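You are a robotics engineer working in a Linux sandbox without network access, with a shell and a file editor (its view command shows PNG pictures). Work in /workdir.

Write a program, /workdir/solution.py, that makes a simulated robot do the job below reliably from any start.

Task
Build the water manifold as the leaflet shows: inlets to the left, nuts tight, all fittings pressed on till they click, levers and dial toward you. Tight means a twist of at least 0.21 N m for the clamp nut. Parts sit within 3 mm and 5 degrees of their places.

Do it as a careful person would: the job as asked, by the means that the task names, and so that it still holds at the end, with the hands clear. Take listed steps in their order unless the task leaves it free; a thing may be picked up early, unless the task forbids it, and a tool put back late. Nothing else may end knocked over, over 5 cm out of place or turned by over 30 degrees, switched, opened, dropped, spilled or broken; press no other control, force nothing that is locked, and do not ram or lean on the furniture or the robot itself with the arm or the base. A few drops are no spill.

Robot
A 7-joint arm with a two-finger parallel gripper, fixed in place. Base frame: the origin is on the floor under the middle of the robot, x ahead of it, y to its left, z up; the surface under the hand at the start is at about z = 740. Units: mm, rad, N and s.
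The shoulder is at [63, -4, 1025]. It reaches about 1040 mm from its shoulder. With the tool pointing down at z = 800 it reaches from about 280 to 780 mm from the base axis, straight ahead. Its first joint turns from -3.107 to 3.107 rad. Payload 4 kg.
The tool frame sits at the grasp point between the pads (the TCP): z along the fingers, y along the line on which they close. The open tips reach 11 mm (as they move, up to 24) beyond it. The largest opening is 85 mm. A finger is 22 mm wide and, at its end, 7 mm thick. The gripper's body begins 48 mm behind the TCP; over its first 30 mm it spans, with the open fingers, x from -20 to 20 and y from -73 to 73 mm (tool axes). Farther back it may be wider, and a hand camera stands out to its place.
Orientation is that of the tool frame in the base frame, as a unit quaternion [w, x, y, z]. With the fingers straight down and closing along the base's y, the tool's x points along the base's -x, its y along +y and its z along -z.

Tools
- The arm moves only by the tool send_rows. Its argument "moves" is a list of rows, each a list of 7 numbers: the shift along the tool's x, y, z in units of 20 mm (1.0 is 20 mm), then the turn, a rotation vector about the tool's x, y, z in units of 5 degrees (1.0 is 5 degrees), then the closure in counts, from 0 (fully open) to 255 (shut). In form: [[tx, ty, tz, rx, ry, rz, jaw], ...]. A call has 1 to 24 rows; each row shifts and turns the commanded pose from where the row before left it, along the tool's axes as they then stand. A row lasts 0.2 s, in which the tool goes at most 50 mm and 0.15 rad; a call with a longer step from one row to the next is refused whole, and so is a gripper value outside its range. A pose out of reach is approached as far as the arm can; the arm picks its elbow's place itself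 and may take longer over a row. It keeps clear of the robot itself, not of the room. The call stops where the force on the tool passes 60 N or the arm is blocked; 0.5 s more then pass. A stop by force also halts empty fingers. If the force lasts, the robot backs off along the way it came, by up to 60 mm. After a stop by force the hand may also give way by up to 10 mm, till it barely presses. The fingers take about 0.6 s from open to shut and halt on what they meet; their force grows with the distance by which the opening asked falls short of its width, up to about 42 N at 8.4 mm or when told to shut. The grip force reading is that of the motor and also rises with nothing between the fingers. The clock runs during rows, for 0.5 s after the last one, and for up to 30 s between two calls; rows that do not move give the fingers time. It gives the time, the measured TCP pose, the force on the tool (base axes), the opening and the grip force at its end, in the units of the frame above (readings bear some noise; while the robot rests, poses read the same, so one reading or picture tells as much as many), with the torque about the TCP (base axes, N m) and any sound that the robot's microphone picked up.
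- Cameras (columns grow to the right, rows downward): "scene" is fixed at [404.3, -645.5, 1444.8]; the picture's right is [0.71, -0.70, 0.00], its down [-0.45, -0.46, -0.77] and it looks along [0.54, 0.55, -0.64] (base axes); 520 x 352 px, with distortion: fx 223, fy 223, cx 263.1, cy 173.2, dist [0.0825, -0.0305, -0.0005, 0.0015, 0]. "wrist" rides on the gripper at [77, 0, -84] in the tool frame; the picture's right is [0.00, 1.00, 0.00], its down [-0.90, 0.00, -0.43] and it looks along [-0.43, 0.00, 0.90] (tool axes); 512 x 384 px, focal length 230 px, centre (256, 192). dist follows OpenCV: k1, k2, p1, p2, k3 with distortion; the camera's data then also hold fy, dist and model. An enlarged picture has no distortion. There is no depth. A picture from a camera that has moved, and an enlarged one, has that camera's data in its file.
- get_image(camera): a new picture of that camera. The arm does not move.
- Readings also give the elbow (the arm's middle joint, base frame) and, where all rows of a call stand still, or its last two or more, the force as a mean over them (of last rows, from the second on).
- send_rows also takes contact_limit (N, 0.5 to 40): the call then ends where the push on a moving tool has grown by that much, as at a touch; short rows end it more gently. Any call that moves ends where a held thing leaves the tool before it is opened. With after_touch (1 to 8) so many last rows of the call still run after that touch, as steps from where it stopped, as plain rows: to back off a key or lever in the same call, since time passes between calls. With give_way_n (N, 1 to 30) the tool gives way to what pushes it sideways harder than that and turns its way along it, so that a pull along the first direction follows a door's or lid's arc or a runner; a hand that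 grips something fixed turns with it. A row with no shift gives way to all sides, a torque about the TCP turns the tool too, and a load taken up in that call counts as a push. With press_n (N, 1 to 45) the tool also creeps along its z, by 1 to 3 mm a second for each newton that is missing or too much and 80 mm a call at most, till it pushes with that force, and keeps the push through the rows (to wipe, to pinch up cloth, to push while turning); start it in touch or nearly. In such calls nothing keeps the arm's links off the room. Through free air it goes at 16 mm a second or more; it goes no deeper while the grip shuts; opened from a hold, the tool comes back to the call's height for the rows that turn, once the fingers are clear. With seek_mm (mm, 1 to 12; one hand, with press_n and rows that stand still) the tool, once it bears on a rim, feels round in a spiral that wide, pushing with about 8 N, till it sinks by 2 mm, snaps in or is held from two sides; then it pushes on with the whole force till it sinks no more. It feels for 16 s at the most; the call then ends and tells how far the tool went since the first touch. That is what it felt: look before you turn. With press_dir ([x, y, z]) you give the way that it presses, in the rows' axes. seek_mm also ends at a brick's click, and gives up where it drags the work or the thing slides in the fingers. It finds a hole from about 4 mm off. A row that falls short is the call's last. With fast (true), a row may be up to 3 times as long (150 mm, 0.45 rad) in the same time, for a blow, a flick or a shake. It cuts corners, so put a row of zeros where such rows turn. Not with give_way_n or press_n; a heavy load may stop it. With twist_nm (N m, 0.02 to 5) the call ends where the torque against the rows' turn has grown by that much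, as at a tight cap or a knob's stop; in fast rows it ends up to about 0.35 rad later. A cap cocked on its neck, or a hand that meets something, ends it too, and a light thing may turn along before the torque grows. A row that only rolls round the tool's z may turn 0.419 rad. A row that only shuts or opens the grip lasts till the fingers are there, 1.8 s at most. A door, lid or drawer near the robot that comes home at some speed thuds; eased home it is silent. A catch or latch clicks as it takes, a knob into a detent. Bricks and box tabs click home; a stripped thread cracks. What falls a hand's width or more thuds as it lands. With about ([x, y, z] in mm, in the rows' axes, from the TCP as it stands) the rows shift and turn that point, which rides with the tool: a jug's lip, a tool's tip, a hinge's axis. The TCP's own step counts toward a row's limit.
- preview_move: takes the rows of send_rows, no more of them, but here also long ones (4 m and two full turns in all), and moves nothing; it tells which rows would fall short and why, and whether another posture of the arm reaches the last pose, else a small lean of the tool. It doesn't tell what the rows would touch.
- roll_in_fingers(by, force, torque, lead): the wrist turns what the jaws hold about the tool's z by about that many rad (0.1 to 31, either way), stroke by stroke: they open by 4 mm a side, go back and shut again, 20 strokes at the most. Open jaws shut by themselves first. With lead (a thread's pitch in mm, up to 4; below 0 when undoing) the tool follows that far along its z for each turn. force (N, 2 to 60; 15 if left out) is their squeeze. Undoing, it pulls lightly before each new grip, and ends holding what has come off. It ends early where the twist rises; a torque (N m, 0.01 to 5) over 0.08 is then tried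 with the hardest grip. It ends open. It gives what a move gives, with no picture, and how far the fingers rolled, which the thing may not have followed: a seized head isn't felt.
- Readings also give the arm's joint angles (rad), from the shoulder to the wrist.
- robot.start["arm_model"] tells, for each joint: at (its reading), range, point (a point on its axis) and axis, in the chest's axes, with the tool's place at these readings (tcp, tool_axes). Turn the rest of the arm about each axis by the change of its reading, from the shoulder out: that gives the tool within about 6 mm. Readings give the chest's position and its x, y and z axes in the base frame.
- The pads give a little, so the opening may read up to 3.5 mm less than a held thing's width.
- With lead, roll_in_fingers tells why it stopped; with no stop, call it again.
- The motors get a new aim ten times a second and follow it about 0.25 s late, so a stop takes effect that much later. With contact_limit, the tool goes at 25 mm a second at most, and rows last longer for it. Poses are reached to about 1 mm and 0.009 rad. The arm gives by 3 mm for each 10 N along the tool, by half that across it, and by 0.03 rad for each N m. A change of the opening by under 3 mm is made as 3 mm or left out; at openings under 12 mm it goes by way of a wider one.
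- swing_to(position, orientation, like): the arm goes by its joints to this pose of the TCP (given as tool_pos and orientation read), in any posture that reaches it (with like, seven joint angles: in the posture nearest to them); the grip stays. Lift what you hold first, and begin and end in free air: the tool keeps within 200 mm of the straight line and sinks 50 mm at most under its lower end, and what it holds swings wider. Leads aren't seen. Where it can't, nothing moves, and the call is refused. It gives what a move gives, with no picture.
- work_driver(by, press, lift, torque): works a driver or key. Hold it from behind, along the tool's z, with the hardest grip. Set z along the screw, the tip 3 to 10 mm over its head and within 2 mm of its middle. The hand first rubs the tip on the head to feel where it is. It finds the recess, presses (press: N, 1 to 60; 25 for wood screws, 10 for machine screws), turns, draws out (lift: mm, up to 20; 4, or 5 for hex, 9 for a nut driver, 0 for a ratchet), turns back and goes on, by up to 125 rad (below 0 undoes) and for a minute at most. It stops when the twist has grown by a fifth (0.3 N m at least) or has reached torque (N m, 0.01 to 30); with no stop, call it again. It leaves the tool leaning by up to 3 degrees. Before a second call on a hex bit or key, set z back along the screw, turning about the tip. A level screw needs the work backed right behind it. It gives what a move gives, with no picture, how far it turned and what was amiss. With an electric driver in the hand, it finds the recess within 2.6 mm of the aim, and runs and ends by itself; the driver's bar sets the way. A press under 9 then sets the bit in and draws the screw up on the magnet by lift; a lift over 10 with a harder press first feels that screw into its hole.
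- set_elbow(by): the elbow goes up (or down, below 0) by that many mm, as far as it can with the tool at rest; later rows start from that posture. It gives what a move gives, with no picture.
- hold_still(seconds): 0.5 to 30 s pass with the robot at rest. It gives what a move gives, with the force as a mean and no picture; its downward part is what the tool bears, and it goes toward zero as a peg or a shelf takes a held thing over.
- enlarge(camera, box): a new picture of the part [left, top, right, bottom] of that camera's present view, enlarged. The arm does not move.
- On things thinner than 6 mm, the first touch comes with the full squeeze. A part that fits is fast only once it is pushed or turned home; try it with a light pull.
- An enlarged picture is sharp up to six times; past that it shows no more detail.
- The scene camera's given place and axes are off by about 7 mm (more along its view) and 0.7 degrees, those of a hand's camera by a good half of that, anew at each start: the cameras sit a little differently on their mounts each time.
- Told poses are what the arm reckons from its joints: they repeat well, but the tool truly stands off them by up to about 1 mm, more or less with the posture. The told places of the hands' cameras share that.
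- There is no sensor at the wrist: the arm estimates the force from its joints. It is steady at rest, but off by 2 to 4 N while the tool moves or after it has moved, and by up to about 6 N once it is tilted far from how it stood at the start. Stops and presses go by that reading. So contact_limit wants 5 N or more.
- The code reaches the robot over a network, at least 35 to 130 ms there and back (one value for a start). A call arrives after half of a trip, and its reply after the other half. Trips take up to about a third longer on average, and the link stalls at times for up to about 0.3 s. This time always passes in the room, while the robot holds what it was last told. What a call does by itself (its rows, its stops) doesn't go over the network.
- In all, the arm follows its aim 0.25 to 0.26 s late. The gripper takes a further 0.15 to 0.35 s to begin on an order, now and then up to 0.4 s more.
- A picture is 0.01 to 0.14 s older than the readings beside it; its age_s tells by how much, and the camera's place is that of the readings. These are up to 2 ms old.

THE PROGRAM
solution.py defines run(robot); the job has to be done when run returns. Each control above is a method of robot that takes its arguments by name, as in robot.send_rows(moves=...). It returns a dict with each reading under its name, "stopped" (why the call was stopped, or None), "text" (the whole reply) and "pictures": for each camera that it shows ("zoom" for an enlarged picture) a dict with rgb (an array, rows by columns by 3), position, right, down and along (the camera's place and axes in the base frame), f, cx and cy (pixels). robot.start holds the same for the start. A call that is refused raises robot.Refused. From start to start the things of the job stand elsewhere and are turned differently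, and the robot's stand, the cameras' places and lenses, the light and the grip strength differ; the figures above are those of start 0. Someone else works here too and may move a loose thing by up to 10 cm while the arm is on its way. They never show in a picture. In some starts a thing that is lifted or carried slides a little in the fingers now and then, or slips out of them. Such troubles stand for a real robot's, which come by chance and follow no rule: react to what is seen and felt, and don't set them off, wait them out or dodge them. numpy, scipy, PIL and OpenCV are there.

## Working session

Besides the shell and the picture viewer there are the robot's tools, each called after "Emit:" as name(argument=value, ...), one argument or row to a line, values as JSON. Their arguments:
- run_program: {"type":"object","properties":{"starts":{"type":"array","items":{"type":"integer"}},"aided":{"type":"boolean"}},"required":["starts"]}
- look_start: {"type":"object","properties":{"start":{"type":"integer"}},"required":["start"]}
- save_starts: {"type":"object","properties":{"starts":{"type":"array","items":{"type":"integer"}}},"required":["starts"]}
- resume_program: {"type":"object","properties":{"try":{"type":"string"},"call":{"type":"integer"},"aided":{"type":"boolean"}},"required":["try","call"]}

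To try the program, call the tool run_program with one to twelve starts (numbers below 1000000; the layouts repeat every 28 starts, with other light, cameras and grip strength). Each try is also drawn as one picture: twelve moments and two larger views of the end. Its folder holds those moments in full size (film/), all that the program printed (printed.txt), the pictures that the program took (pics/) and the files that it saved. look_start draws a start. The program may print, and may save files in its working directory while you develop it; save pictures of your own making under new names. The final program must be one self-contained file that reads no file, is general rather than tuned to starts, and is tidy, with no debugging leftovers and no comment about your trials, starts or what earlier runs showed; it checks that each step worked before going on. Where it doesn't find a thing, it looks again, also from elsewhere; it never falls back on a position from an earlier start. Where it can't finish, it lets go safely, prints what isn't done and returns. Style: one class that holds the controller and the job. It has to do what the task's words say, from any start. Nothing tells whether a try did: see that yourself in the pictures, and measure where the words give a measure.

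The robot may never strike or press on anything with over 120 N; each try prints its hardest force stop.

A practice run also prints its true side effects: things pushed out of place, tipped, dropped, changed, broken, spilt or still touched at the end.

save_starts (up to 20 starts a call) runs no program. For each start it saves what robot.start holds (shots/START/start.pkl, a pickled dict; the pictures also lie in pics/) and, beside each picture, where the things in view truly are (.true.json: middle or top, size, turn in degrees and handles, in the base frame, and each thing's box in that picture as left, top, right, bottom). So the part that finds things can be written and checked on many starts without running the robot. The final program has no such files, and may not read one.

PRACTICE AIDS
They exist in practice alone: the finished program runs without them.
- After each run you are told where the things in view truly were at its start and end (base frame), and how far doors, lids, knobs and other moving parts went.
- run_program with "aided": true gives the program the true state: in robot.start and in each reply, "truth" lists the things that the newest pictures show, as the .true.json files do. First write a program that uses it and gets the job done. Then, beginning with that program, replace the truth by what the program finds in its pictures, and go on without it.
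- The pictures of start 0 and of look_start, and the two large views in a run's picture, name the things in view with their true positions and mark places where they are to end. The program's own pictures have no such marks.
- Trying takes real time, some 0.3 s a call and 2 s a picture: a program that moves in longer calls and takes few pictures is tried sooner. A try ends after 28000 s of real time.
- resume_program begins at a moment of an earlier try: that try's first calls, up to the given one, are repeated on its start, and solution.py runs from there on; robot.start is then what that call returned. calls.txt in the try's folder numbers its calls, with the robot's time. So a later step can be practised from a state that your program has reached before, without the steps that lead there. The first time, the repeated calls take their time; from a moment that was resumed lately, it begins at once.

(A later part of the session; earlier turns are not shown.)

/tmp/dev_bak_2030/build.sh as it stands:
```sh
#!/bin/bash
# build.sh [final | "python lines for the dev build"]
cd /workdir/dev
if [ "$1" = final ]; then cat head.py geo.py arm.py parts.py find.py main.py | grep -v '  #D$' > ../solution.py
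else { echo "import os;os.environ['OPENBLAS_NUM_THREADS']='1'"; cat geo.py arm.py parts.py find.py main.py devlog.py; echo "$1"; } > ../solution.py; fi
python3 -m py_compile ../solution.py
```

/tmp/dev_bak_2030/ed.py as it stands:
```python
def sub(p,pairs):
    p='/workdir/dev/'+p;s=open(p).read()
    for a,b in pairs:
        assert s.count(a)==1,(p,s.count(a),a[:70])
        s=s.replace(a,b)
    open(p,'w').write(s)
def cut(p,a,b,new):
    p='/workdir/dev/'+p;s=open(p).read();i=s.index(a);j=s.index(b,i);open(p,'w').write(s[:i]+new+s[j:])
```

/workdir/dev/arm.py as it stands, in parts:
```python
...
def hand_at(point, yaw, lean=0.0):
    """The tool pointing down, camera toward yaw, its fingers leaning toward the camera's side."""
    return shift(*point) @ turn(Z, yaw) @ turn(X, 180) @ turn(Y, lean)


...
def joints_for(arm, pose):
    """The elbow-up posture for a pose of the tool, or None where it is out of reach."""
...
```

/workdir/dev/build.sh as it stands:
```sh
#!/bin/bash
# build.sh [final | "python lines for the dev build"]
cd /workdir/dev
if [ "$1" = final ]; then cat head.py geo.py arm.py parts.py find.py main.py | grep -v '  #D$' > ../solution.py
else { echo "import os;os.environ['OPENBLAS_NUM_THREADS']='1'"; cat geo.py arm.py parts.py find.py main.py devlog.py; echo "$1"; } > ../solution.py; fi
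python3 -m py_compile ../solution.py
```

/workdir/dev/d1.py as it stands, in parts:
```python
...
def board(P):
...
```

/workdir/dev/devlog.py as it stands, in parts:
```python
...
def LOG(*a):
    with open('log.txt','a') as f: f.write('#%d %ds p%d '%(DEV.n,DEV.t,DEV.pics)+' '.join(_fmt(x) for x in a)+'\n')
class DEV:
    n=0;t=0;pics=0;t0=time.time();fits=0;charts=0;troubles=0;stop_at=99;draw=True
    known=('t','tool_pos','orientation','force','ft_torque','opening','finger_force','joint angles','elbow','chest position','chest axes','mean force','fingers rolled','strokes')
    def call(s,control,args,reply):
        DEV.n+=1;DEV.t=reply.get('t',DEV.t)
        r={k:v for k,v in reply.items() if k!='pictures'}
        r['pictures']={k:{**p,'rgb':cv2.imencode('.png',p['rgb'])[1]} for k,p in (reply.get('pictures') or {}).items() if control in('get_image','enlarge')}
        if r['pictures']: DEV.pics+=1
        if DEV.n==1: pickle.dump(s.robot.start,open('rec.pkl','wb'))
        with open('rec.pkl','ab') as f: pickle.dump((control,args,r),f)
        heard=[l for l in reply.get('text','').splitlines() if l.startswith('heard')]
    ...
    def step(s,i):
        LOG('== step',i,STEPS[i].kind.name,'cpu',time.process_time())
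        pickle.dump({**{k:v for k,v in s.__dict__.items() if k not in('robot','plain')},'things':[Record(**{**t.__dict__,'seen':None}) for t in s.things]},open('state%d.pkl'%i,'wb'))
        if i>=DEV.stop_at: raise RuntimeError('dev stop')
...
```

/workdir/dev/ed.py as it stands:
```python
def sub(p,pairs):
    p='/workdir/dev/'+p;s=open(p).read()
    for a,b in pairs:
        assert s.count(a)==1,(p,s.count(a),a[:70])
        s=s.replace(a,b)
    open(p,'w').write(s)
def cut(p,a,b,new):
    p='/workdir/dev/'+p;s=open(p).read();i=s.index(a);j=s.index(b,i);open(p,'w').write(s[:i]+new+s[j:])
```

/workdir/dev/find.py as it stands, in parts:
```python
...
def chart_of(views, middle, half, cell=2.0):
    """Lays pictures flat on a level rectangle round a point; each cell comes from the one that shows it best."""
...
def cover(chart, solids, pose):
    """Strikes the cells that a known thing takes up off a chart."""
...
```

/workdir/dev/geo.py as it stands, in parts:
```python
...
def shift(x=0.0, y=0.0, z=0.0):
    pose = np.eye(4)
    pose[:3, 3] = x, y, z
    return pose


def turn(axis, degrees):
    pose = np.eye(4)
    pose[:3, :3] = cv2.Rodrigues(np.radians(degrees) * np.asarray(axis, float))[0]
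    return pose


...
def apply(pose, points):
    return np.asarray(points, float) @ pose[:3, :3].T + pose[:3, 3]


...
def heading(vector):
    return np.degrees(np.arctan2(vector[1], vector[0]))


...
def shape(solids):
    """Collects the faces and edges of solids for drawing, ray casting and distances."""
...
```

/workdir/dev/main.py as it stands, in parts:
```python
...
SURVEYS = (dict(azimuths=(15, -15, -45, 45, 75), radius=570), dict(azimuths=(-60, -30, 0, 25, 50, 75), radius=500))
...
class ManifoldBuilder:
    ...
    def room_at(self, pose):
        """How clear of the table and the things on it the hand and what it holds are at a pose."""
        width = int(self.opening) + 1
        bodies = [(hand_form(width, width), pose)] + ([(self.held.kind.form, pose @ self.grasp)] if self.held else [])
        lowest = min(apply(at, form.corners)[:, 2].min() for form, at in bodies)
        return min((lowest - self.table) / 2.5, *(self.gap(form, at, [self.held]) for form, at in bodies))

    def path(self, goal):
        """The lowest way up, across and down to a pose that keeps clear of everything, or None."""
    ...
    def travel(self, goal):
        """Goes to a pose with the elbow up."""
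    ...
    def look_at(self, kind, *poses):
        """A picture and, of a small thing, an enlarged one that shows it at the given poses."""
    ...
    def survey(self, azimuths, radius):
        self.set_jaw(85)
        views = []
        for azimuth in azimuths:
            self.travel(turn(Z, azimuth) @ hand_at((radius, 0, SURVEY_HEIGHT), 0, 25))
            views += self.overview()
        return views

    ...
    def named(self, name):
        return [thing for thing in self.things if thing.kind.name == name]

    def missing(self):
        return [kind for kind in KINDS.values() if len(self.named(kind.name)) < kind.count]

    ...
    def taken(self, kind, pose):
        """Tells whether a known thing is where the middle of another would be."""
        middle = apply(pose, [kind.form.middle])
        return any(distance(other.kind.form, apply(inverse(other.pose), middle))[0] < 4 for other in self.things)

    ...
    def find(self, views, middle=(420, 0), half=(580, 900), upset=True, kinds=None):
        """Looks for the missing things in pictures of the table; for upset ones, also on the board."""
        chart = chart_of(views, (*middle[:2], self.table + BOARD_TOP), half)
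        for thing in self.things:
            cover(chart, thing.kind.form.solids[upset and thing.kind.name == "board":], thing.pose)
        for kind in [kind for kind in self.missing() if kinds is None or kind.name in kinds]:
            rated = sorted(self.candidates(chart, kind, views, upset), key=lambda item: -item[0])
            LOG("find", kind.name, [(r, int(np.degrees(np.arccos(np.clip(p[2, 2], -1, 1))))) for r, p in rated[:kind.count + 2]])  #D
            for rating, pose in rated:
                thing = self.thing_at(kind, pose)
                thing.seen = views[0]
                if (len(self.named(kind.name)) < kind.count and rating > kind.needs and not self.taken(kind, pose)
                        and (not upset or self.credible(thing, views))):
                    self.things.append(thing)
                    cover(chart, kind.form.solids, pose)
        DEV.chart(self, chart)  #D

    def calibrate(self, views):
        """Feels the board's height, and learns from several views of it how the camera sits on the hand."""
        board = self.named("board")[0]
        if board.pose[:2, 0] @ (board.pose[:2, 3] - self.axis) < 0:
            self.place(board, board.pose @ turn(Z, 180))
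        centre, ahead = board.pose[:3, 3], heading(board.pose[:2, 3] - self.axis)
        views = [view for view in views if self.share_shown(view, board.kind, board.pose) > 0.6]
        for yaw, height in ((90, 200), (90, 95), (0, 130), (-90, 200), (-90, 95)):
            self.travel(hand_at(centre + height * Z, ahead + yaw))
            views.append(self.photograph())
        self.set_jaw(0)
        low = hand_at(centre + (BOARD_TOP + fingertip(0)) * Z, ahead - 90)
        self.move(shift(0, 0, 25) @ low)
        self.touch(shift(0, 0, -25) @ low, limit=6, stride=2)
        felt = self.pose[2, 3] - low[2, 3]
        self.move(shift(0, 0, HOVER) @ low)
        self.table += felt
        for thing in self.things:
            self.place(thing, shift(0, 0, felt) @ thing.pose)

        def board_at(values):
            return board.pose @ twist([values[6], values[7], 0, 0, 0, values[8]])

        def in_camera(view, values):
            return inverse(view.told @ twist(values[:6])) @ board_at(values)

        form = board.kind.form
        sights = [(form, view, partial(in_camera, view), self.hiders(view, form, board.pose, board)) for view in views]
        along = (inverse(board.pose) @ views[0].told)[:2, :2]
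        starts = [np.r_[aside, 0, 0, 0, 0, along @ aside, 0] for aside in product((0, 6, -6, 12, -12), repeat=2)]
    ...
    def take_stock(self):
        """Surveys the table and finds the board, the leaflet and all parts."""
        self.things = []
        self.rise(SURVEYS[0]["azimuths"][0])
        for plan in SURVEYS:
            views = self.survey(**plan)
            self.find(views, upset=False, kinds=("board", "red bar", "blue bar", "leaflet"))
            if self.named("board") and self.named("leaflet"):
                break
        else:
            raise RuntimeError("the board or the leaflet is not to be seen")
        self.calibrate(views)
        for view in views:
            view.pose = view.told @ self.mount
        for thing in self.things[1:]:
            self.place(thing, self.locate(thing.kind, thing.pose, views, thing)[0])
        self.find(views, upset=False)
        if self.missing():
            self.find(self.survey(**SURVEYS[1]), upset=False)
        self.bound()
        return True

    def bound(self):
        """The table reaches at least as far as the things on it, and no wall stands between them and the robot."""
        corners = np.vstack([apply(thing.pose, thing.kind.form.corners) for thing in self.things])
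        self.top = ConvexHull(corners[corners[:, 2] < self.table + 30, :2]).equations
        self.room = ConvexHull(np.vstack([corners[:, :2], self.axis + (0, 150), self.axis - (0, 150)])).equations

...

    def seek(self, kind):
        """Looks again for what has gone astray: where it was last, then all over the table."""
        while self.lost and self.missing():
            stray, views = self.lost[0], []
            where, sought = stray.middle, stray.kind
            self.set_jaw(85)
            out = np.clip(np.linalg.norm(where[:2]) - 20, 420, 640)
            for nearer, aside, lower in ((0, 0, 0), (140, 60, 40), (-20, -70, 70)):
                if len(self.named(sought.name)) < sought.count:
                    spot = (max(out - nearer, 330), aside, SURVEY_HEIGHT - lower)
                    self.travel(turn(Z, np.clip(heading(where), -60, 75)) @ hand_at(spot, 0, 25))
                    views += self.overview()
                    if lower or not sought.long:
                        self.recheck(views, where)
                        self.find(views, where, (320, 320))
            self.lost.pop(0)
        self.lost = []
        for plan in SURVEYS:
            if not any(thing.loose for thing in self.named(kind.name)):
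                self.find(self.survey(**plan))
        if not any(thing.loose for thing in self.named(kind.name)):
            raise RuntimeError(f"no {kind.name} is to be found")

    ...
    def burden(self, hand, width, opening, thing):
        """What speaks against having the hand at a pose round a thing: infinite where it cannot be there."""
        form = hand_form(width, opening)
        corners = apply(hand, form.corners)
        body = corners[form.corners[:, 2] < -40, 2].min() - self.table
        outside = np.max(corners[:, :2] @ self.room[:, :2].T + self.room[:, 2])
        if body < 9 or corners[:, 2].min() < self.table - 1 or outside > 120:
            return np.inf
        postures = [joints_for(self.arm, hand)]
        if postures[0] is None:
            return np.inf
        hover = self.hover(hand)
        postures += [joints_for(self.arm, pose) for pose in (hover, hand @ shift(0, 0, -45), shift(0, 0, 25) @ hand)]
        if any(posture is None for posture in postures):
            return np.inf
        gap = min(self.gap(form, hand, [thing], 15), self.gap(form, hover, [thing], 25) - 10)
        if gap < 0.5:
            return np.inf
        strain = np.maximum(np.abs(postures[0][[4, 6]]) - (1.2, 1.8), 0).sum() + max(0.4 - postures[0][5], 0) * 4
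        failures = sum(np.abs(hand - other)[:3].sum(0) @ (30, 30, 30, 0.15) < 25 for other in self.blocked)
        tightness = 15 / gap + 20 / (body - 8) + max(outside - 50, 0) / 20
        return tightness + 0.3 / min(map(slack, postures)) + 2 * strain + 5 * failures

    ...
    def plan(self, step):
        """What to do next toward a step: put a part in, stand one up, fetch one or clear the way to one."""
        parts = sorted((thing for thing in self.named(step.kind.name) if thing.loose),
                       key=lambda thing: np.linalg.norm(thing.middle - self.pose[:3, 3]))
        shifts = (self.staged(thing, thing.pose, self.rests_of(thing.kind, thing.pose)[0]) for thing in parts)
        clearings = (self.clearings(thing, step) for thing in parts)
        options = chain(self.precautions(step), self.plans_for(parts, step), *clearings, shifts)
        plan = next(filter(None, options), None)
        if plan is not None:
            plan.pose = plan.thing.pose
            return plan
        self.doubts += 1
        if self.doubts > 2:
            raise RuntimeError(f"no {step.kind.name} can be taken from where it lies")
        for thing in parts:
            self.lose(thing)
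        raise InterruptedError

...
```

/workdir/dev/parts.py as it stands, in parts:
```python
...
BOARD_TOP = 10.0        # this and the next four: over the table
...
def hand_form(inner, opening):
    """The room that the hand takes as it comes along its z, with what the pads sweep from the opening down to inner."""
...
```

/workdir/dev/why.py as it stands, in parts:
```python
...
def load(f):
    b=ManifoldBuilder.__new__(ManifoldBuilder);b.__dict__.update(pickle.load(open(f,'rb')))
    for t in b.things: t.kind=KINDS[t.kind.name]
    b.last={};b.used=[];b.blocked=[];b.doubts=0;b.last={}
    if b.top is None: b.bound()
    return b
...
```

```bash
cd /workdir; ls runs/042_start93 runs/042_start93/film; ls runs/042_start93/pics | head -50; ls runs/042_start93/pics | wc -l; cat runs/042_start93/printed.txt; head -60 runs/042_start93/calls.txt | cut -c1-160
```

```text
runs/042_start93:
calls.txt
film
film.png
pics
printed.txt
solution.py

runs/042_start93/film:
00_0s.png
01_41s.png
02_101s.png
03_146s.png
04_204s.png
05_317s.png
06_586s.png
07_1003s.png
08_1173s.png
09_1369s.png
10_1683s.png
11_1879s.png
000_scene.json
000_scene.png
000_wrist.json
000_wrist.png
004_wrist.json
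004_wrist.png
005_zoom.json
005_zoom.png
006_zoom.json
006_zoom.png
009_wrist.json
009_wrist.png
010_zoom.json
010_zoom.png
011_zoom.json
011_zoom.png
013_wrist.json
013_wrist.png
014_zoom.json
014_zoom.png
015_zoom.json
015_zoom.png
021_wrist.json
021_wrist.png
022_zoom.json
022_zoom.png
023_zoom.json
023_zoom.png
028_wrist.json
028_wrist.png
029_zoom.json
029_zoom.png
030_zoom.json
030_zoom.png
036_wrist.json
036_wrist.png
039_wrist.json
039_wrist.png
043_wrist.json
043_wrist.png
047_wrist.json
047_wrist.png
049_wrist.json
049_wrist.png
064_wrist.json
064_wrist.png
065_zoom.json
065_zoom.png
066_zoom.json
066_zoom.png
480
Not finished: no blue valve is to be found. Still to be put in: blue valve, gauge
1 7.6 s swing_to
2 9.0 s send_rows
3 9.2 s get_image
4 9.3 s enlarge
5 9.5 s enlarge
6 12.7 s send_rows
7 12.8 s get_image
8 13.0 s enlarge
9 13.1 s enlarge
10 16.4 s send_rows
11 16.5 s get_image
12 16.6 s enlarge
13 16.8 s enlarge
14 20.0 s send_rows
15 23.2 s send_rows
16 25.1 s send_rows
17 25.2 s get_image
18 25.3 s enlarge
19 25.5 s enlarge
20 28.7 s send_rows
21 30.0 s set_elbow
22 31.0 s send_rows
23 31.2 s get_image
24 31.3 s enlarge
25 31.4 s enlarge
26 41.0 s send_rows
27 43.4 s send_rows
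28 44.9 s set_elbow
29 45.9 s send_rows
30 46.0 s get_image
31 48.0 s send_rows
32 48.2 s get_image
33 51.5 s send_rows
34 53.5 s send_rows
35 53.6 s get_image
36 56.9 s send_rows
37 58.9 s send_rows
38 59.0 s get_image
39 61.1 s send_rows
40 61.2 s get_image
41 63.5 s send_rows
42 64.8 s send_rows
43 68.5 s send_rows
44 69.9 s send_rows
45 87.2 s send_rows
46 90.4 s send_rows
47 93.7 s send_rows
48 95.7 s send_rows
49 96.6 s set_elbow
50 97.6 s send_rows
51 97.7 s get_image
52 97.9 s enlarge
53 98.0 s enlarge
54 101.1 s send_rows
55 101.2 s get_image
56 101.3 s enlarge
57 101.5 s enlarge
58 104.5 s send_rows
59 104.7 s get_image
60 104.8 s enlarge
```

View /workdir/runs/042_start93/film.png

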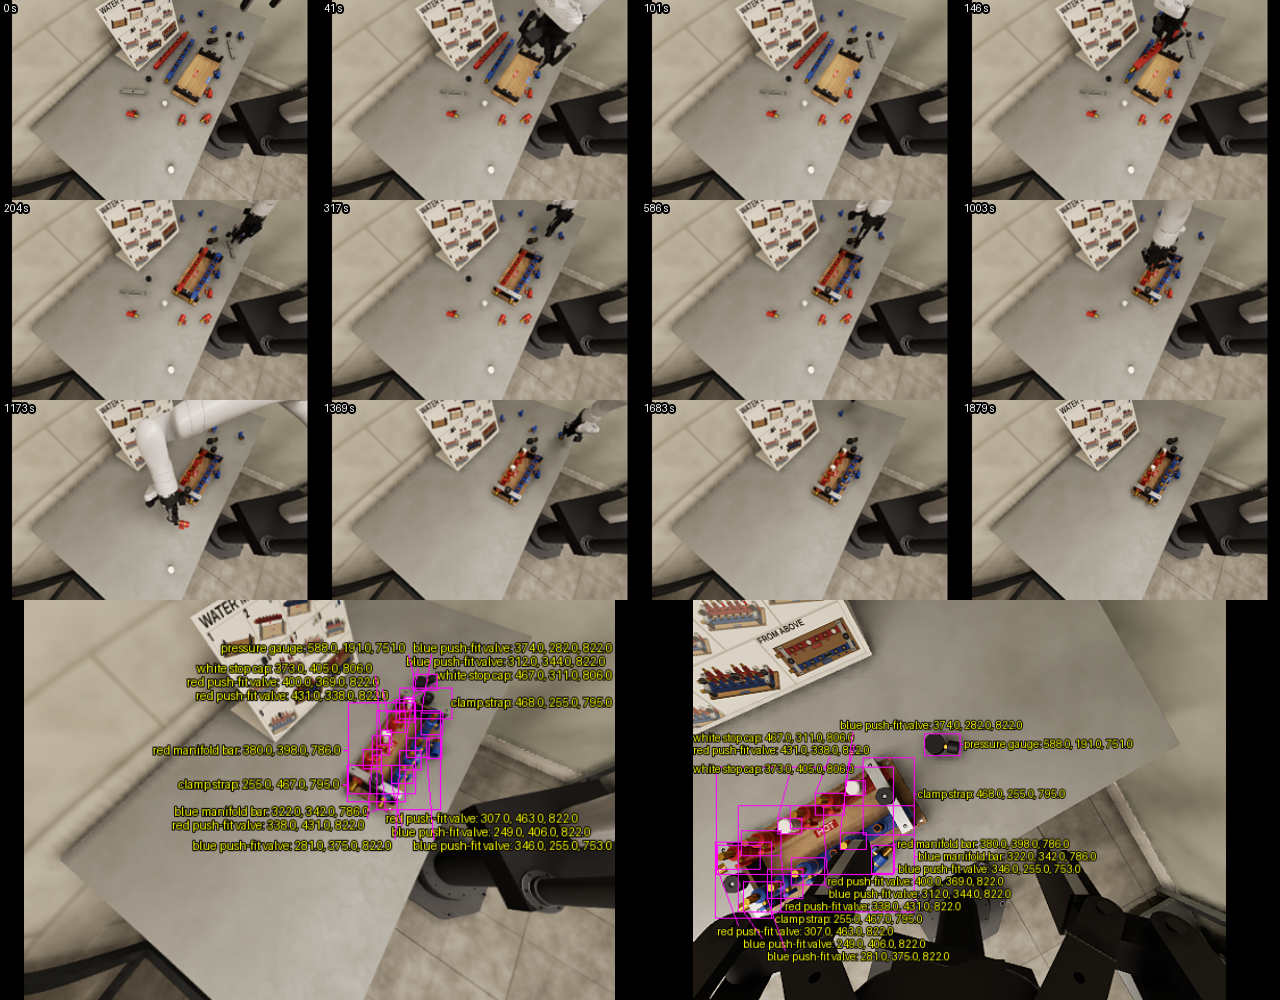

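```bash
cd /workdir; cat > /tmp/crop.py <<'E'
import sys,json,glob,cv2,numpy as np
run=sys.argv[1];P=np.array(eval(sys.argv[2]),float);lo,hi=int(sys.argv[3]),int(sys.argv[4]);ims=[]
for f in sorted(glob.glob(run+'/pics/*.json'),key=lambda f:int(f.split('/')[-1].split('_')[0])):
    n=int(f.split('/')[-1].split('_')[0])
    if not lo<=n<=hi or 'scene' in f: continue
    j=json.load(open(f))
    if n==lo and 0: print(j)
    j=j.get('camera',j) if isinstance(j.get('camera'),dict) else j
    d=P-np.array(j['position']);z=d@j['along']
    if z<30: continue
    ff=j.get('f',j.get('fx'));u=ff*(d@j['right'])/z+j['cx'];v=ff*(d@j['down'])/z+j['cy']
    im=cv2.imread(f[:-5]+'.png')
    if not(5<u<im.shape[1]-5 and 5<v<im.shape[0]-5): continue
    s=ff/z*70
    M=np.array([[100/s,0,100-u*100/s],[0,100/s,100-v*100/s]]);c=cv2.warpAffine(im,M,(200,200),flags=cv2.INTER_CUBIC);cv2.putText(c,str(n),(3,14),0,.5,(0,255,255));ims.append(c)
ims=ims[:36]
while len(ims)%6: ims.append(0*ims[0])
cv2.imwrite('/tmp/o.png',np.vstack([np.hstack(ims[i:i+6]) for i in range(0,len(ims),6)]))
E
python3 /tmp/crop.py runs/042_start93 346,255,753 0 100; cat dev/devlog.py
```

```text
import os,time,pickle,traceback,sys
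cv2.setNumThreads(1)
def _fmt(x):
    if isinstance(x,(float,np.floating)): return '%.2f'%x
    if isinstance(x,np.ndarray): return '['+' '.join('%.1f'%v for v in x.ravel())+']'
    if isinstance(x,(list,tuple)): return '('+' '.join(_fmt(v) for v in x)+')'
    return str(x)
def LOG(*a):
    with open('log.txt','a') as f: f.write('#%d %ds p%d '%(DEV.n,DEV.t,DEV.pics)+' '.join(_fmt(x) for x in a)+'\n')
class DEV:
    n=0;t=0;pics=0;t0=time.time();fits=0;charts=0;troubles=0;stop_at=99;draw=True
    known=('t','tool_pos','orientation','force','ft_torque','opening','finger_force','joint angles','elbow','chest position','chest axes','mean force','fingers rolled','strokes')
    def call(s,control,args,reply):
        DEV.n+=1;DEV.t=reply.get('t',DEV.t)
        r={k:v for k,v in reply.items() if k!='pictures'}
        r['pictures']={k:{**p,'rgb':cv2.imencode('.png',p['rgb'])[1]} for k,p in (reply.get('pictures') or {}).items() if control in('get_image','enlarge')}
        if r['pictures']: DEV.pics+=1
        if DEV.n==1: pickle.dump(s.robot.start,open('rec.pkl','wb'))
        with open('rec.pkl','ab') as f: pickle.dump((control,args,r),f)
        heard=[l for l in reply.get('text','').splitlines() if l.startswith('heard')]
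        if heard or (reply.get('stopped') and 'contact_limit' not in args and control!='roll_in_fingers'): LOG('  >',control,reply['stopped'],heard,s.force)
    def fit(s,kind,pose,views,values,found):
        if not DEV.draw: return
        v=views[-1];line=outline(kind.form,inverse(v.pose)@pose,v,s.hiders(v,kind.form,pose,None) if 0 else ())
        im=v.rgb.copy()
        for p in line.pixels: cv2.circle(im,tuple(np.round(p*16).astype(int)),8,(0,255,0),-1,cv2.LINE_8,4)
        cv2.putText(im,'%s %.2f #%d'%(kind.name,found,DEV.n),(4,14),0,.5,(255,255,0))
        os.makedirs('fits',exist_ok=True);DEV.fits+=1
        cv2.imwrite('fits/%04d_%03d_%s_%02d.jpg'%(DEV.n,DEV.fits,kind.name.replace(' ',''),found*100),im[...,::-1])
    def chart(s,ch):
        t=ch.tones;im=np.clip(150*np.exp(t[...,:1])*(1+np.dstack([1.5*t[...,1]-t[...,2],-1.5*t[...,1]-t[...,2],2*t[...,2]])),0,255).astype('u1').copy()
        cv2.drawContours(im,cv2.findContours((~ch.free&(ch.source>=0)).astype('u1'),0,1)[0],-1,(0,255,0),1)
        DEV.charts+=1;cv2.imwrite('chart%d.jpg'%DEV.charts,im[...,::-1])
    def plan(s,p):
        h=p.hold.hand;LOG('plan',p.thing.kind.name,p.thing.middle,'mount' if p.seat is not None else 'rake' if p.spot is None else ('to',p.spot[:3,3],'up' if upright(p.spot) else 'lying'),'yaw %d lean %d'%(heading(h[:3,1])+90,np.degrees(np.arccos(min(1,-h[2,2])))),'w',p.hold.opening,'q',s.joints[[2,4,5,6]])
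    stress=0;rng=None;dropped=0
    kinds=('bar',);span=(-60,90)
    def drop(s,step,plan):
        if DEV.rng is None: DEV.rng=np.random.default_rng(int(abs(s.named('board')[0].pose[1,3])*1000))
        r=DEV.rng;t=s.held
        if DEV.dropped>=1 or plan.seat is None or not any(k in t.kind.name for k in DEV.kinds) or r.random()>DEV.stress: return
        DEV.dropped+=1;B=s.named('board')[0].pose;hand=s.named(step.base)[0].pose@plan.seat@inverse(s.grasp)
        side=unit((s.pose[:3,3]-hand[:3,3])*(1,1,0));goal=shift(0,0,s.table+(137 if 'bar' in t.kind.name else 105)-hand[2,3])@hand
        at=r.uniform(*DEV.span);goal=shift(*((at+35)*side))@goal@turn(Z,r.uniform(-4,4))
        for h in range(0,100,20):
            g=shift(0,0,h)@goal
            if joints_for(s.arm,g) is not None and s.room_at(g)>12 and s.room_at(shift(*(-70*side))@g)>12: break
        else: return
        s.travel(g);s.held=None;s.jaw=3*(85-s.hold.width-5.);s.move(shift(*(-70*side))@g,stride=25)
        s.call('hold_still',seconds=1);s.place(t,s.pose@s.grasp);s.lose(t);LOG('FORCED',t.kind.name,at,apply(inverse(B),t.middle))
        raise InterruptedError
    def tolerant(s,step):
        DEV.dropped=0
        try: s.do_step(step)
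        except RuntimeError:
            DEV.trouble()
            if 'bar' in step.kind.name: raise
        return True
    def trouble():
        DEV.troubles+=1;LOG('TROUBLE',repr(sys.exc_info()[1])[:200],[(f.name,f.lineno) for f in traceback.extract_tb(sys.exc_info()[2])][-4:])
    def step(s,i):
        LOG('== step',i,STEPS[i].kind.name,'cpu',time.process_time())
        pickle.dump({**{k:v for k,v in s.__dict__.items() if k not in('robot','plain')},'things':[Record(**{**t.__dict__,'seen':None}) for t in s.things]},open('state%d.pkl'%i,'wb'))
        if i>=DEV.stop_at: raise RuntimeError('dev stop')
    def end():
        LOG('end');print('troubles',DEV.troubles,'calls',DEV.n,'t',int(DEV.t),'cpu',int(time.process_time()),'wall',int(time.time()-DEV.t0))
```

View /tmp/o.png

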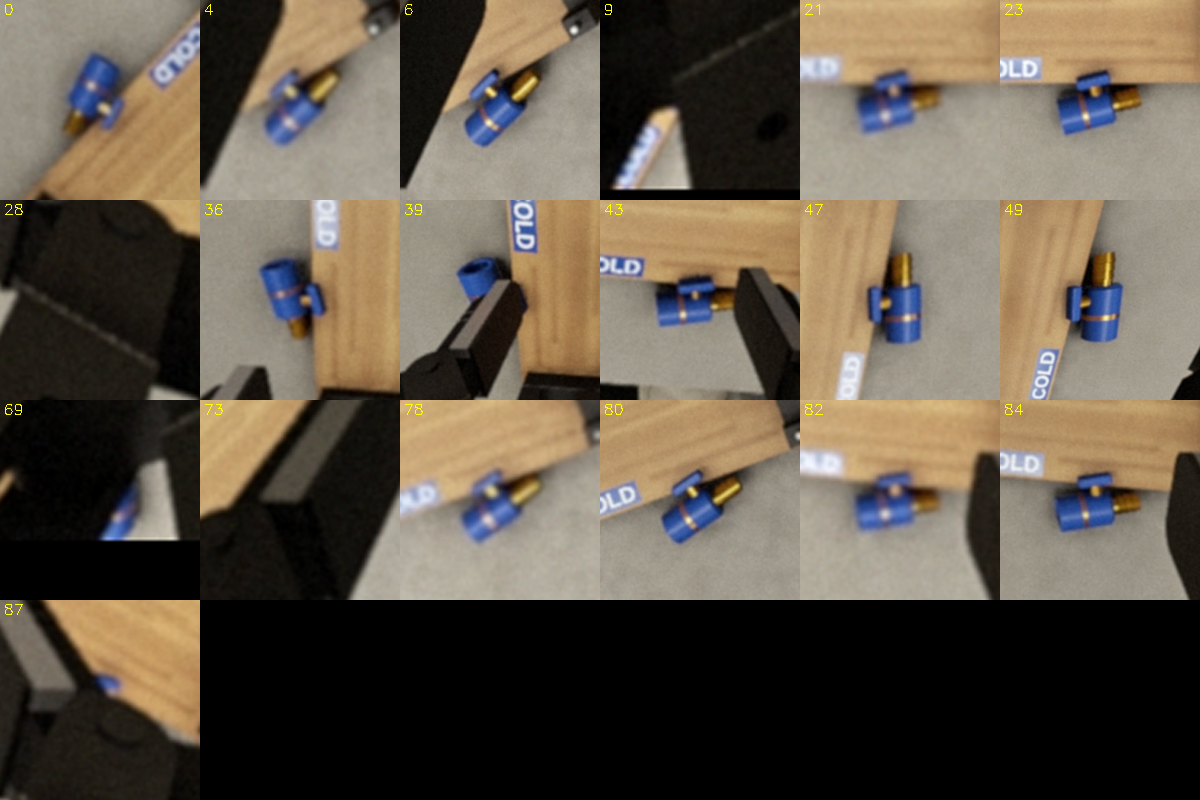

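```bash
cd /workdir; dev/build.sh "DEV.stop_at=0"; for d in runs/*_start9 runs/*_start65 runs/*_start37; do [ -f $d/log.txt ] && { echo $d; grep "find blue valve" $d/log.txt | head -3 | cut -c1-200; }; done; cat dev/rp2.py dev/rp3.py dev/why.py
```

```text
runs/026_start9
#39 61s p20 find blue valve ((1.60 90) (1.54 90) (1.43 90) (1.42 90) (1.10 90) (0.86 90) (0.80 89))
#765 1439s p138 find blue valve ((1.17 90) (0.82 90) (0.54 0) (0.34 0))
#788 1477s p142 find blue valve ((1.63 89) (0.93 90) (0.44 0) (0.43 89) (0.35 0))
runs/032_start65
#42 68s p20 find blue valve ((1.57 90) (1.50 90) (1.41 90) (1.28 89) (1.06 90) (0.84 90) (0.79 90))
#789 1473s p147 find blue valve ((1.40 89) (1.27 90) (1.06 91) (0.83 90) (0.72 98) (0.57 0) (0.44 0))
#812 1512s p152 find blue valve ((1.37 90) (0.71 90) (0.57 0) (0.54 0) (0.44 90))
# rp2.py RUNDIR : replays a run and dumps the state at each plan() call to /tmp/plans/<start>_<call>.pkl
import pickle,sys,os
run_dir=os.path.abspath(sys.argv[1])
exec(open(run_dir+'/solution.py').read());os.makedirs('/tmp/rp',exist_ok=True);os.makedirs('/tmp/plans',exist_ok=True);os.chdir('/tmp/rp');DEV.draw=False
h=open(run_dir+'/rec.pkl','rb')
class Fake:
    class Refused(Exception): pass
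    start=pickle.load(h)
    def __getattr__(s,name):
        def f(**a):
            c,args,r=pickle.load(h);assert c==name,(c,name,DEV.n)
            for p in r['pictures'].values(): p['rgb']=cv2.imdecode(p['rgb'],1)
            return r
        return f
pl=ManifoldBuilder.plan
def p2(s,step):
    pickle.dump({**{k:v for k,v in s.__dict__.items() if k not in('robot','plain')},'things':[Record(**{**t.__dict__,'seen':None}) for t in s.things]},open('/tmp/plans/%s_%d.pkl'%(run_dir.split('start')[-1],DEV.n),'wb'))
    return pl(s,step)
ManifoldBuilder.plan=p2
try: run(Fake())
except (EOFError,AssertionError) as e: print('ended',repr(e))
# rp3.py RUNDIR : replays a run and dumps state + views at each find(upset) / inspect call to /tmp/cases/<run>.pkl (read with cases())
import pickle,sys,os
run_dir=os.path.abspath(sys.argv[1])
exec(open(run_dir+'/solution.py').read());os.makedirs('/tmp/cases',exist_ok=True);w='/tmp/rp%d'%os.getpid();os.makedirs(w);os.chdir(w);DEV.draw=False
h=open(run_dir+'/rec.pkl','rb')
class Fake:
    class Refused(Exception): pass
    start=pickle.load(h)
    def __getattr__(s,name):
        def f(**a):
            c,args,r=pickle.load(h);assert c==name,(c,name,DEV.n)
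            for p in r['pictures'].values(): p['rgb']=cv2.imdecode(p['rgb'],1)
            return r
        return f
out=open('/tmp/cases/%s.pkl'%os.path.basename(run_dir),'wb')
def snap(s,tag,**k):
    st={a:v for a,v in s.__dict__.items() if a not in('robot','plain')}
    def slim(v): return Record(**{**v.__dict__,'tones':None,'rgb':cv2.imencode('.png',v.rgb)[1],'clear':cv2.imencode('.png',v.clear)[1]})
    st['things']=[Record(kind=t.kind.name,pose=t.pose,loose=t.loose) for t in s.things];st['held']=None
    st['lost']=[Record(kind=t.kind.name,pose=t.pose,loose=t.loose) for t in s.lost]
    k['views']=[slim(v) for v in k['views']];pickle.dump((tag,DEV.n,st,k),out);out.flush()
fd=ManifoldBuilder.find
def f2(s,views,*a,**k):
    if k.get('upset',True): snap(s,'find',views=views,args=a)
    return fd(s,views,*a,**k)
ManifoldBuilder.find=f2
try: run(Fake())
except (EOFError,AssertionError) as e: print('ended',repr(e))
os.system('rm -rf '+w)
import pickle,time,os,sys,collections
exec(open('/workdir/solution.py').read());os.chdir('/tmp');DEV.draw=False
def load(f):
    b=ManifoldBuilder.__new__(ManifoldBuilder);b.__dict__.update(pickle.load(open(f,'rb')))
    for t in b.things: t.kind=KINDS[t.kind.name]
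    b.last={};b.used=[];b.blocked=[];b.doubts=0;b.last={}
    if b.top is None: b.bound()
    return b
def why(b,hand,w,o,t):
    hover=hand@shift(0,0,-HOVER);f=hand_form(w,o);c=apply(hand,f.corners)
    for n,p in (('ik',hand),('ikhover',hover),('iklift',shift(0,0,25)@hand)):
        if joints_for(b.arm,p) is None: return n
    if c[f.corners[:,2]<-40,2].min()-b.table<12: return 'body'
    if np.max(c[:,:2]@b.room[:,:2].T+b.room[:,2])>115: return 'outside'
    for n,p,m in (('gap',hand,2),('gaphover',hover,12)):
        for x in b.things:
            if x is not t and b.gap(f,p,[y for y in b.things if y is not x])<m: return n+':'+x.kind.name
    return 'ok%.0f'%b.burden(hand,w,o,t)
def reasons(b,t,purpose):
    C=collections.Counter()
    for h in holds_of(t.kind,t.pose,b.table+1.5,purpose=='mount'):
        if purpose=='stand' and (-h.hand[:3,2]@t.pose[:3,2]<np.cos(np.radians(67)) or abs(h.hand[:3,1]@t.pose[:3,2])>.15): continue
        C['self' if distance(hand_form(h.width+3,h.opening),apply(inverse(h.hand),t.cloud)).min()<=.2 else why(b,h.hand,h.width,h.opening,t)]+=1
    return dict(C)
def cases(f):
    with open(f,'rb') as h:
        while True:
            try: tag,n,st,k=pickle.load(h)
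            except EOFError: return
            b=ManifoldBuilder.__new__(ManifoldBuilder);b.__dict__.update(st)
            for t in b.things+b.lost: t.kind=KINDS[t.kind];b.place(t,t.pose)
            b.__dict__.setdefault('last',{t.kind.name:t.pose for t in b.lost} or {'blue bar':b.named('board')[0].pose})
            for v in k['views']: v.rgb=cv2.imdecode(v.rgb,1);v.clear=cv2.imdecode(v.clear,0);v.tones=tones_of(v.rgb,v.grey)
            yield tag,n,b,k
def recs(f):
    with open(f,'rb') as h:
        while True:
            try: yield pickle.load(h)
            except EOFError: return
```

Emit:
run_program(
  starts=[93],
)

```text
start 93: the program ran to its end; ended at 112 s after 73 calls; force stops 0; side effects: none; picture: runs/043_start93/film.png
truly, at the start (base frame, mm): red manifold bar middle [577.0, 459.0, 762.0], turned 131.0 degrees; blue manifold bar middle [481.0, 435.0, 762.0], turned -42.0 degrees; clamp strap middle [332.0, 740.0, 745.0], turned -106.0 degrees; clamp strap middle [500.0, 97.0, 745.0], turned -12.0 degrees; red push-fit valve middle [242.0, 342.0, 751.0], turned 66.0 degrees; red push-fit valve middle [209.0, 753.0, 751.0], turned -28.0 degrees; white stop cap middle [228.0, 587.0, 753.0], turned -16.0 degrees; red push-fit valve middle [123.0, 522.0, 751.0], turned -131.0 degrees; red push-fit valve middle [107.0, 408.0, 751.0], turned -160.0 degrees; white stop cap middle [-54.0, 625.0, 753.0], turned 115.0 degrees; blue push-fit valve middle [577.0, -5.0, 751.0], turned -114.0 degrees; blue push-fit valve middle [827.0, 324.0, 751.0], turned -113.0 degrees; blue push-fit valve middle [866.0, 173.0, 751.0], turned 57.0 degrees; pressure gauge middle [588.0, 191.0, 751.0], turned -176.0 degrees; blue push-fit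 valve middle [346.0, 255.0, 753.0], turned -121.0 degrees; blue push-fit valve middle [677.0, 150.0, 751.0], turned -156.0 degrees
truly, at the end (base frame, mm): red manifold bar middle [577.0, 459.0, 762.0], turned 131.0 degrees; blue manifold bar middle [481.0, 435.0, 762.0], turned -42.0 degrees; clamp strap middle [332.0, 740.0, 745.0], turned -106.0 degrees; clamp strap middle [500.0, 97.0, 745.0], turned -12.0 degrees; red push-fit valve middle [242.0, 342.0, 751.0], turned 66.0 degrees; red push-fit valve middle [209.0, 753.0, 751.0], turned -28.0 degrees; white stop cap middle [228.0, 587.0, 753.0], turned -16.0 degrees; red push-fit valve middle [123.0, 522.0, 751.0], turned -131.0 degrees; red push-fit valve middle [107.0, 408.0, 751.0], turned -160.0 degrees; white stop cap middle [-54.0, 625.0, 753.0], turned 115.0 degrees; blue push-fit valve middle [577.0, -5.0, 751.0], turned -114.0 degrees; blue push-fit valve middle [827.0, 324.0, 751.0], turned -113.0 degrees; blue push-fit valve middle [866.0, 173.0, 751.0], turned 57.0 degrees; pressure gauge middle [588.0, 191.0, 751.0], turned -176.0 degrees; blue push-fit valve middle [346.0, 255.0, 753.0], turned -121.0 degrees; blue push-fit valve middle [677.0, 150.0, 751.0], turned -156.0 degrees
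Not finished: dev stop. Still to be put in: red bar, blue bar, strap, strap, nut, nut, red valve, red valve, red valve, red valve, cap, cap, blue valve, blue valve, blue valve, blue valve, blue valve, gauge
troubles 1 calls 73 t 111 cpu 16 wall 72
```

```bash
cd /workdir; cut -c1-220 runs/043_start93/log.txt; ls runs/043_start93 ; ls runs/043_start93/fits | grep bluevalve
# weakest accepted and best rejected rating per kind over the logged runs
python3 - <<'E'
import re,glob,collections
cnt={'red valve':4,'blue valve':5,'gauge':1,'nut':2,'cap':2,'strap':2,'red bar':1,'blue bar':1,'board':1,'leaflet':1}
A=collections.defaultdict(list)
for f in sorted(glob.glob('/workdir/runs/03[2-9]_*/log.txt')+glob.glob('/workdir/runs/04*_*/log.txt')):
    seen=set()
    for l in open(f):
        if '== step' in l: break
        m=re.match(r'#\d+ \d+s p\d+ find ([a-z ]+) \((.*)\)',l)
        if m and m[1] not in seen:
            seen.add(m[1]);r=[float(x) for x in re.findall(r'\(([\d.]+) ',m[2])];n=cnt[m[1]]
            A[m[1]].append((r[n-1] if len(r)>=n else 0,r[n] if len(r)>n else 0,f.split('/')[-2]))
for k,v in A.items():
    print(k,len(v),'weakest',[(a,c[4:]) for a,b,c in sorted(v)[:6]],'ghosts',sorted([b for a,b,c in v])[::-1][:6])
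E
```

```text
#25 31s p15 find board ((1.13 0) (0.83 0) (0.82 0))
#25 31s p15 find red bar ((1.09 0) (0.93 0) (0.86 0))
#25 31s p15 find blue bar ((1.30 0) (0.90 0) (0.82 0))
#25 31s p15 find leaflet ((1.65 5) (1.65 5) (1.27 3))
#42 65s p20 calibrate -0.14 [3.1 1.2 -3.8 0.0 -0.1 0.4 -0.8 -1.2 -0.4] 0.57 7
#42 65s p20 find red valve ((1.38 89) (1.22 90) (1.22 90) (1.08 89) (0.76 90) (0.70 90))
#42 65s p20 find blue valve ((1.44 89) (1.28 89) (1.26 89) (1.24 89) (0.90 90) (0.74 89) (0.69 90))
#42 65s p20 find gauge ((1.45 94) (0.85 94) (0.82 94))
#42 65s p20 find nut ((1.56 0) (1.47 0) (1.02 0) (0.99 0))
#42 65s p20 find cap ((1.63 0) (1.30 0) (1.02 0) (0.95 0))
#42 65s p20 find strap ((1.31 0) (1.11 0) (0.89 0) (0.82 0))
#71 104s p38 find blue valve ((0.87 90) (0.56 89))
#71 104s p38 == step 0 red bar cpu 16.72
#71 104s p38 TROUBLE RuntimeError('dev stop') ((build 1926) (step 2006))
#73 111s p38 end
calls.txt
chart1.jpg
chart2.jpg
chart3.jpg
film
film.png
fits
log.txt
pics
printed.txt
rec.pkl
solution.py
state0.pkl
0042_039_bluevalve_60.jpg
0042_040_bluevalve_65.jpg
0042_041_bluevalve_67.jpg
0042_042_bluevalve_75.jpg
0042_043_bluevalve_42.jpg
0042_044_bluevalve_31.jpg
0042_045_bluevalve_24.jpg
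0042_046_bluevalve_22.jpg
0042_047_bluevalve_30.jpg
0042_048_bluevalve_31.jpg
0071_076_bluevalve_46.jpg
0071_077_bluevalve_24.jpg
board 52 weakest [(1.03, 'start60'), (1.05, 'start65'), (1.05, 'start60'), (1.07, 'start58'), (1.08, 'start71'), (1.09, 'start60')] ghosts [0.98, 0.96, 0.95, 0.94, 0.94, 0.94]
red bar 52 weakest [(1.01, 'start63'), (1.06, 'start86'), (1.09, 'start93'), (1.15, 'start62'), (1.15, 'start62'), (1.16, 'start69')] ghosts [1.1, 1.1, 1.09, 1.08, 1.08, 1.07]
blue bar 52 weakest [(0.85, 'start71'), (0.9, 'start55'), (0.97, 'start55'), (1.0, 'start67'), (1.0, 'start67'), (1.01, 'start67')] ghosts [1.01, 0.99, 0.99, 0.99, 0.99, 0.97]
leaflet 52 weakest [(0, 'start71'), (1.17, 'start62'), (1.18, 'start62'), (1.18, 'start62'), (1.25, 'start66'), (1.33, 'start85')] ghosts [1.65, 1.61, 1.6, 1.6, 1.59, 1.58]
red valve 52 weakest [(0.82, 'start71'), (1.08, 'start93'), (1.17, 'start55'), (1.17, 'start55'), (1.17, 'start70'), (1.17, 'start64')] ghosts [0.93, 0.93, 0.92, 0.9, 0.9, 0.9]
blue valve 52 weakest [(0.9, 'start93'), (1.0, 'start66'), (1.06, 'start65'), (1.07, 'start84'), (1.08, 'start55'), (1.08, 'start55')] ghosts [0.94, 0.92, 0.92, 0.91, 0.9, 0.9]
gauge 52 weakest [(0.81, 'start80'), (0.88, 'start52'), (0.89, 'start52'), (1.21, 'start52'), (1.24, 'start62'), (1.25, 'start62')] ghosts [1.04, 1.04, 1.03, 1.02, 1.02, 1.01]
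nut 52 weakest [(1.24, 'start63'), (1.42, 'start70'), (1.42, 'start71'), (1.47, 'start93'), (1.49, 'start84'), (1.54, 'start76')] ghosts [1.08, 1.06, 1.06, 1.04, 1.04, 1.02]
cap 52 weakest [(0.86, 'start85'), (0.87, 'start61'), (0.93, 'start55'), (0.94, 'start83'), (1.27, 'start68'), (1.3, 'start69')] ghosts [1.2, 1.18, 1.17, 1.16, 1.16, 1.15]
strap 52 weakest [(1.11, 'start93'), (1.12, 'start79'), (1.15, 'start65'), (1.15, 'start66'), (1.16, 'start62'), (1.19, 'start62')] ghosts [1.24, 1.21, 1.18, 1.13, 1.11, 1.11]
```

```bash
cd /workdir; python3 - <<'E'
import cv2,glob,numpy as np
fs=sorted(glob.glob('runs/043_start93/fits/*bluevalve*'));fs=[fs[i] for i in (0,1,2,4,5,10)]
ims=[cv2.imread(f) for f in fs]
cv2.imwrite('/tmp/o.png',np.vstack([np.hstack(ims[:3]),np.hstack(ims[3:])]))
E
```

```text
(no output)
```

View /tmp/o.png

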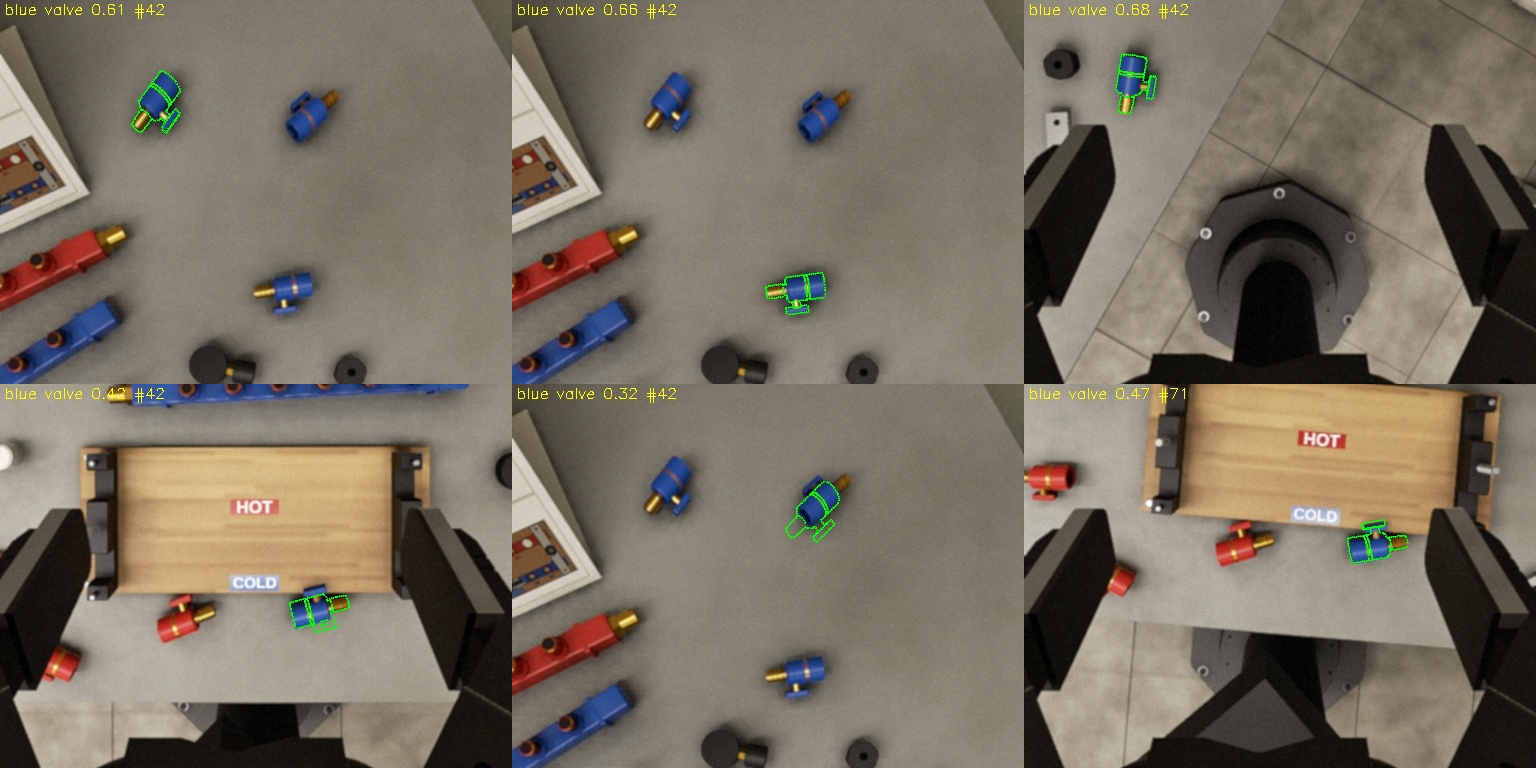

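```bash
cd /workdir; python3 - <<'E'
import sys;sys.path.insert(0,'dev')
from ed import *
sub('main.py',[
('''        """Looks for the missing things in pictures of the table; for upset ones, also on the board."""
        chart = chart_of(views, (*middle[:2], self.table + BOARD_TOP), half)
''','''        """Looks for the missing things in pictures of the table; for upset ones, also on the board.

        Gives the near misses: what might be such a thing, with its rating."""
        chart, hunches = chart_of(views, (*middle[:2], self.table + BOARD_TOP), half), []
'''),
('''                    cover(chart, kind.form.solids, pose)
        DEV.chart(self, chart)  #D
''','''                    cover(chart, kind.form.solids, pose)
                elif rating > kind.needs - 0.4:
                    hunches.append((rating, thing))
        DEV.chart(self, chart)  #D
        return hunches

    def follow_up(self, hunches):
        """Takes a close look at the likeliest near misses of the things that are still missing."""
        for kind in self.missing():
            places = []
            for _, hunch in sorted(hunches, key=lambda item: -item[0]):
                if (hunch.kind is not kind or len(self.named(kind.name)) == kind.count or len(places) > 3
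                        or self.taken(kind, hunch.pose)
                        or any(np.linalg.norm(hunch.middle - place) < 50 for place in places)):
                    continue
                pose, reach = self.viewpoint(hunch), 60 + 1.5 * kind.form.radius
                LOG("hunch", kind.name, hunch.middle, _, pose is not None)  #D
                if pose is not None:
                    places.append(hunch.middle)
                    self.travel(pose)
                    self.find(self.look_at(kind, hunch.pose), hunch.middle, (reach, reach), kinds=[kind.name])

    def viewpoint(self, thing):
        """A free pose of the hand from which the camera sees a thing from close by, or None."""
        ahead, near = heading(thing.middle[:2] - self.axis), 110 + thing.kind.form.radius
        for back, lean, aside in product((near, near + 80), (0, 15, 30, 45), (0, 90, -90)):
            pose = hand_at(thing.middle, ahead, lean) @ turn(Z, aside) @ shift(0, 0, -back)
            if (joints_for(self.arm, pose) is not None and self.room_at(pose) >= 15
                    and self.outset(apply(pose, hand_form(85, 85).corners)) < 60):
                return pose
        return None
'''),
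('''        self.find(views, upset=False)
        if self.missing():
            self.find(self.survey(**SURVEYS[1]), upset=False)
        self.bound()
''','''        hunches = self.find(views, upset=False)
        if self.missing():
            hunches += self.find(self.survey(**SURVEYS[1]), upset=False)
            self.bound()
            self.follow_up(hunches)
        self.bound()
'''),
('''    def seek(self, kind):
        """Looks again for what has gone astray: where it was last, then all over the table."""
''','''    def outset(self, points):
        """How far the outermost of some points lies outside the room that is known to be free."""
        return np.max(points[:, :2] @ self.room[:, :2].T + self.room[:, 2])

    def loose(self, kind):
        return [thing for thing in self.named(kind.name) if thing.loose]

    def seek(self, kind):
        """Looks again for what has gone astray: where it was last, then all over the table, then from close by."""
        hunches = []
'''),
('''                        self.find(views, where, (320, 320))
''','''                        hunches += self.find(views, where, (320, 320))
'''),
('''            if not any(thing.loose for thing in self.named(kind.name)):
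                self.find(self.survey(**plan))
        if not any(thing.loose for thing in self.named(kind.name)):
            raise''','''            if not self.loose(kind):
                hunches += self.find(self.survey(**plan))
        if not self.loose(kind):
            self.follow_up(hunches)
        if not self.loose(kind):
            raise'''),
('''        outside = np.max(corners[:, :2] @ self.room[:, :2].T + self.room[:, 2])
''','''        outside = self.outset(corners)
'''),
('''        parts = sorted((thing for thing in self.named(step.kind.name) if thing.loose),
                       key=lambda thing: np.linalg.norm(thing.middle - self.pose[:3, 3]))
''','''        parts = sorted(self.loose(step.kind), key=lambda thing: np.linalg.norm(thing.middle - self.pose[:3, 3]))
'''),
])
E
dev/build.sh "DEV.stop_at=0"
```

```text
(no output)
```

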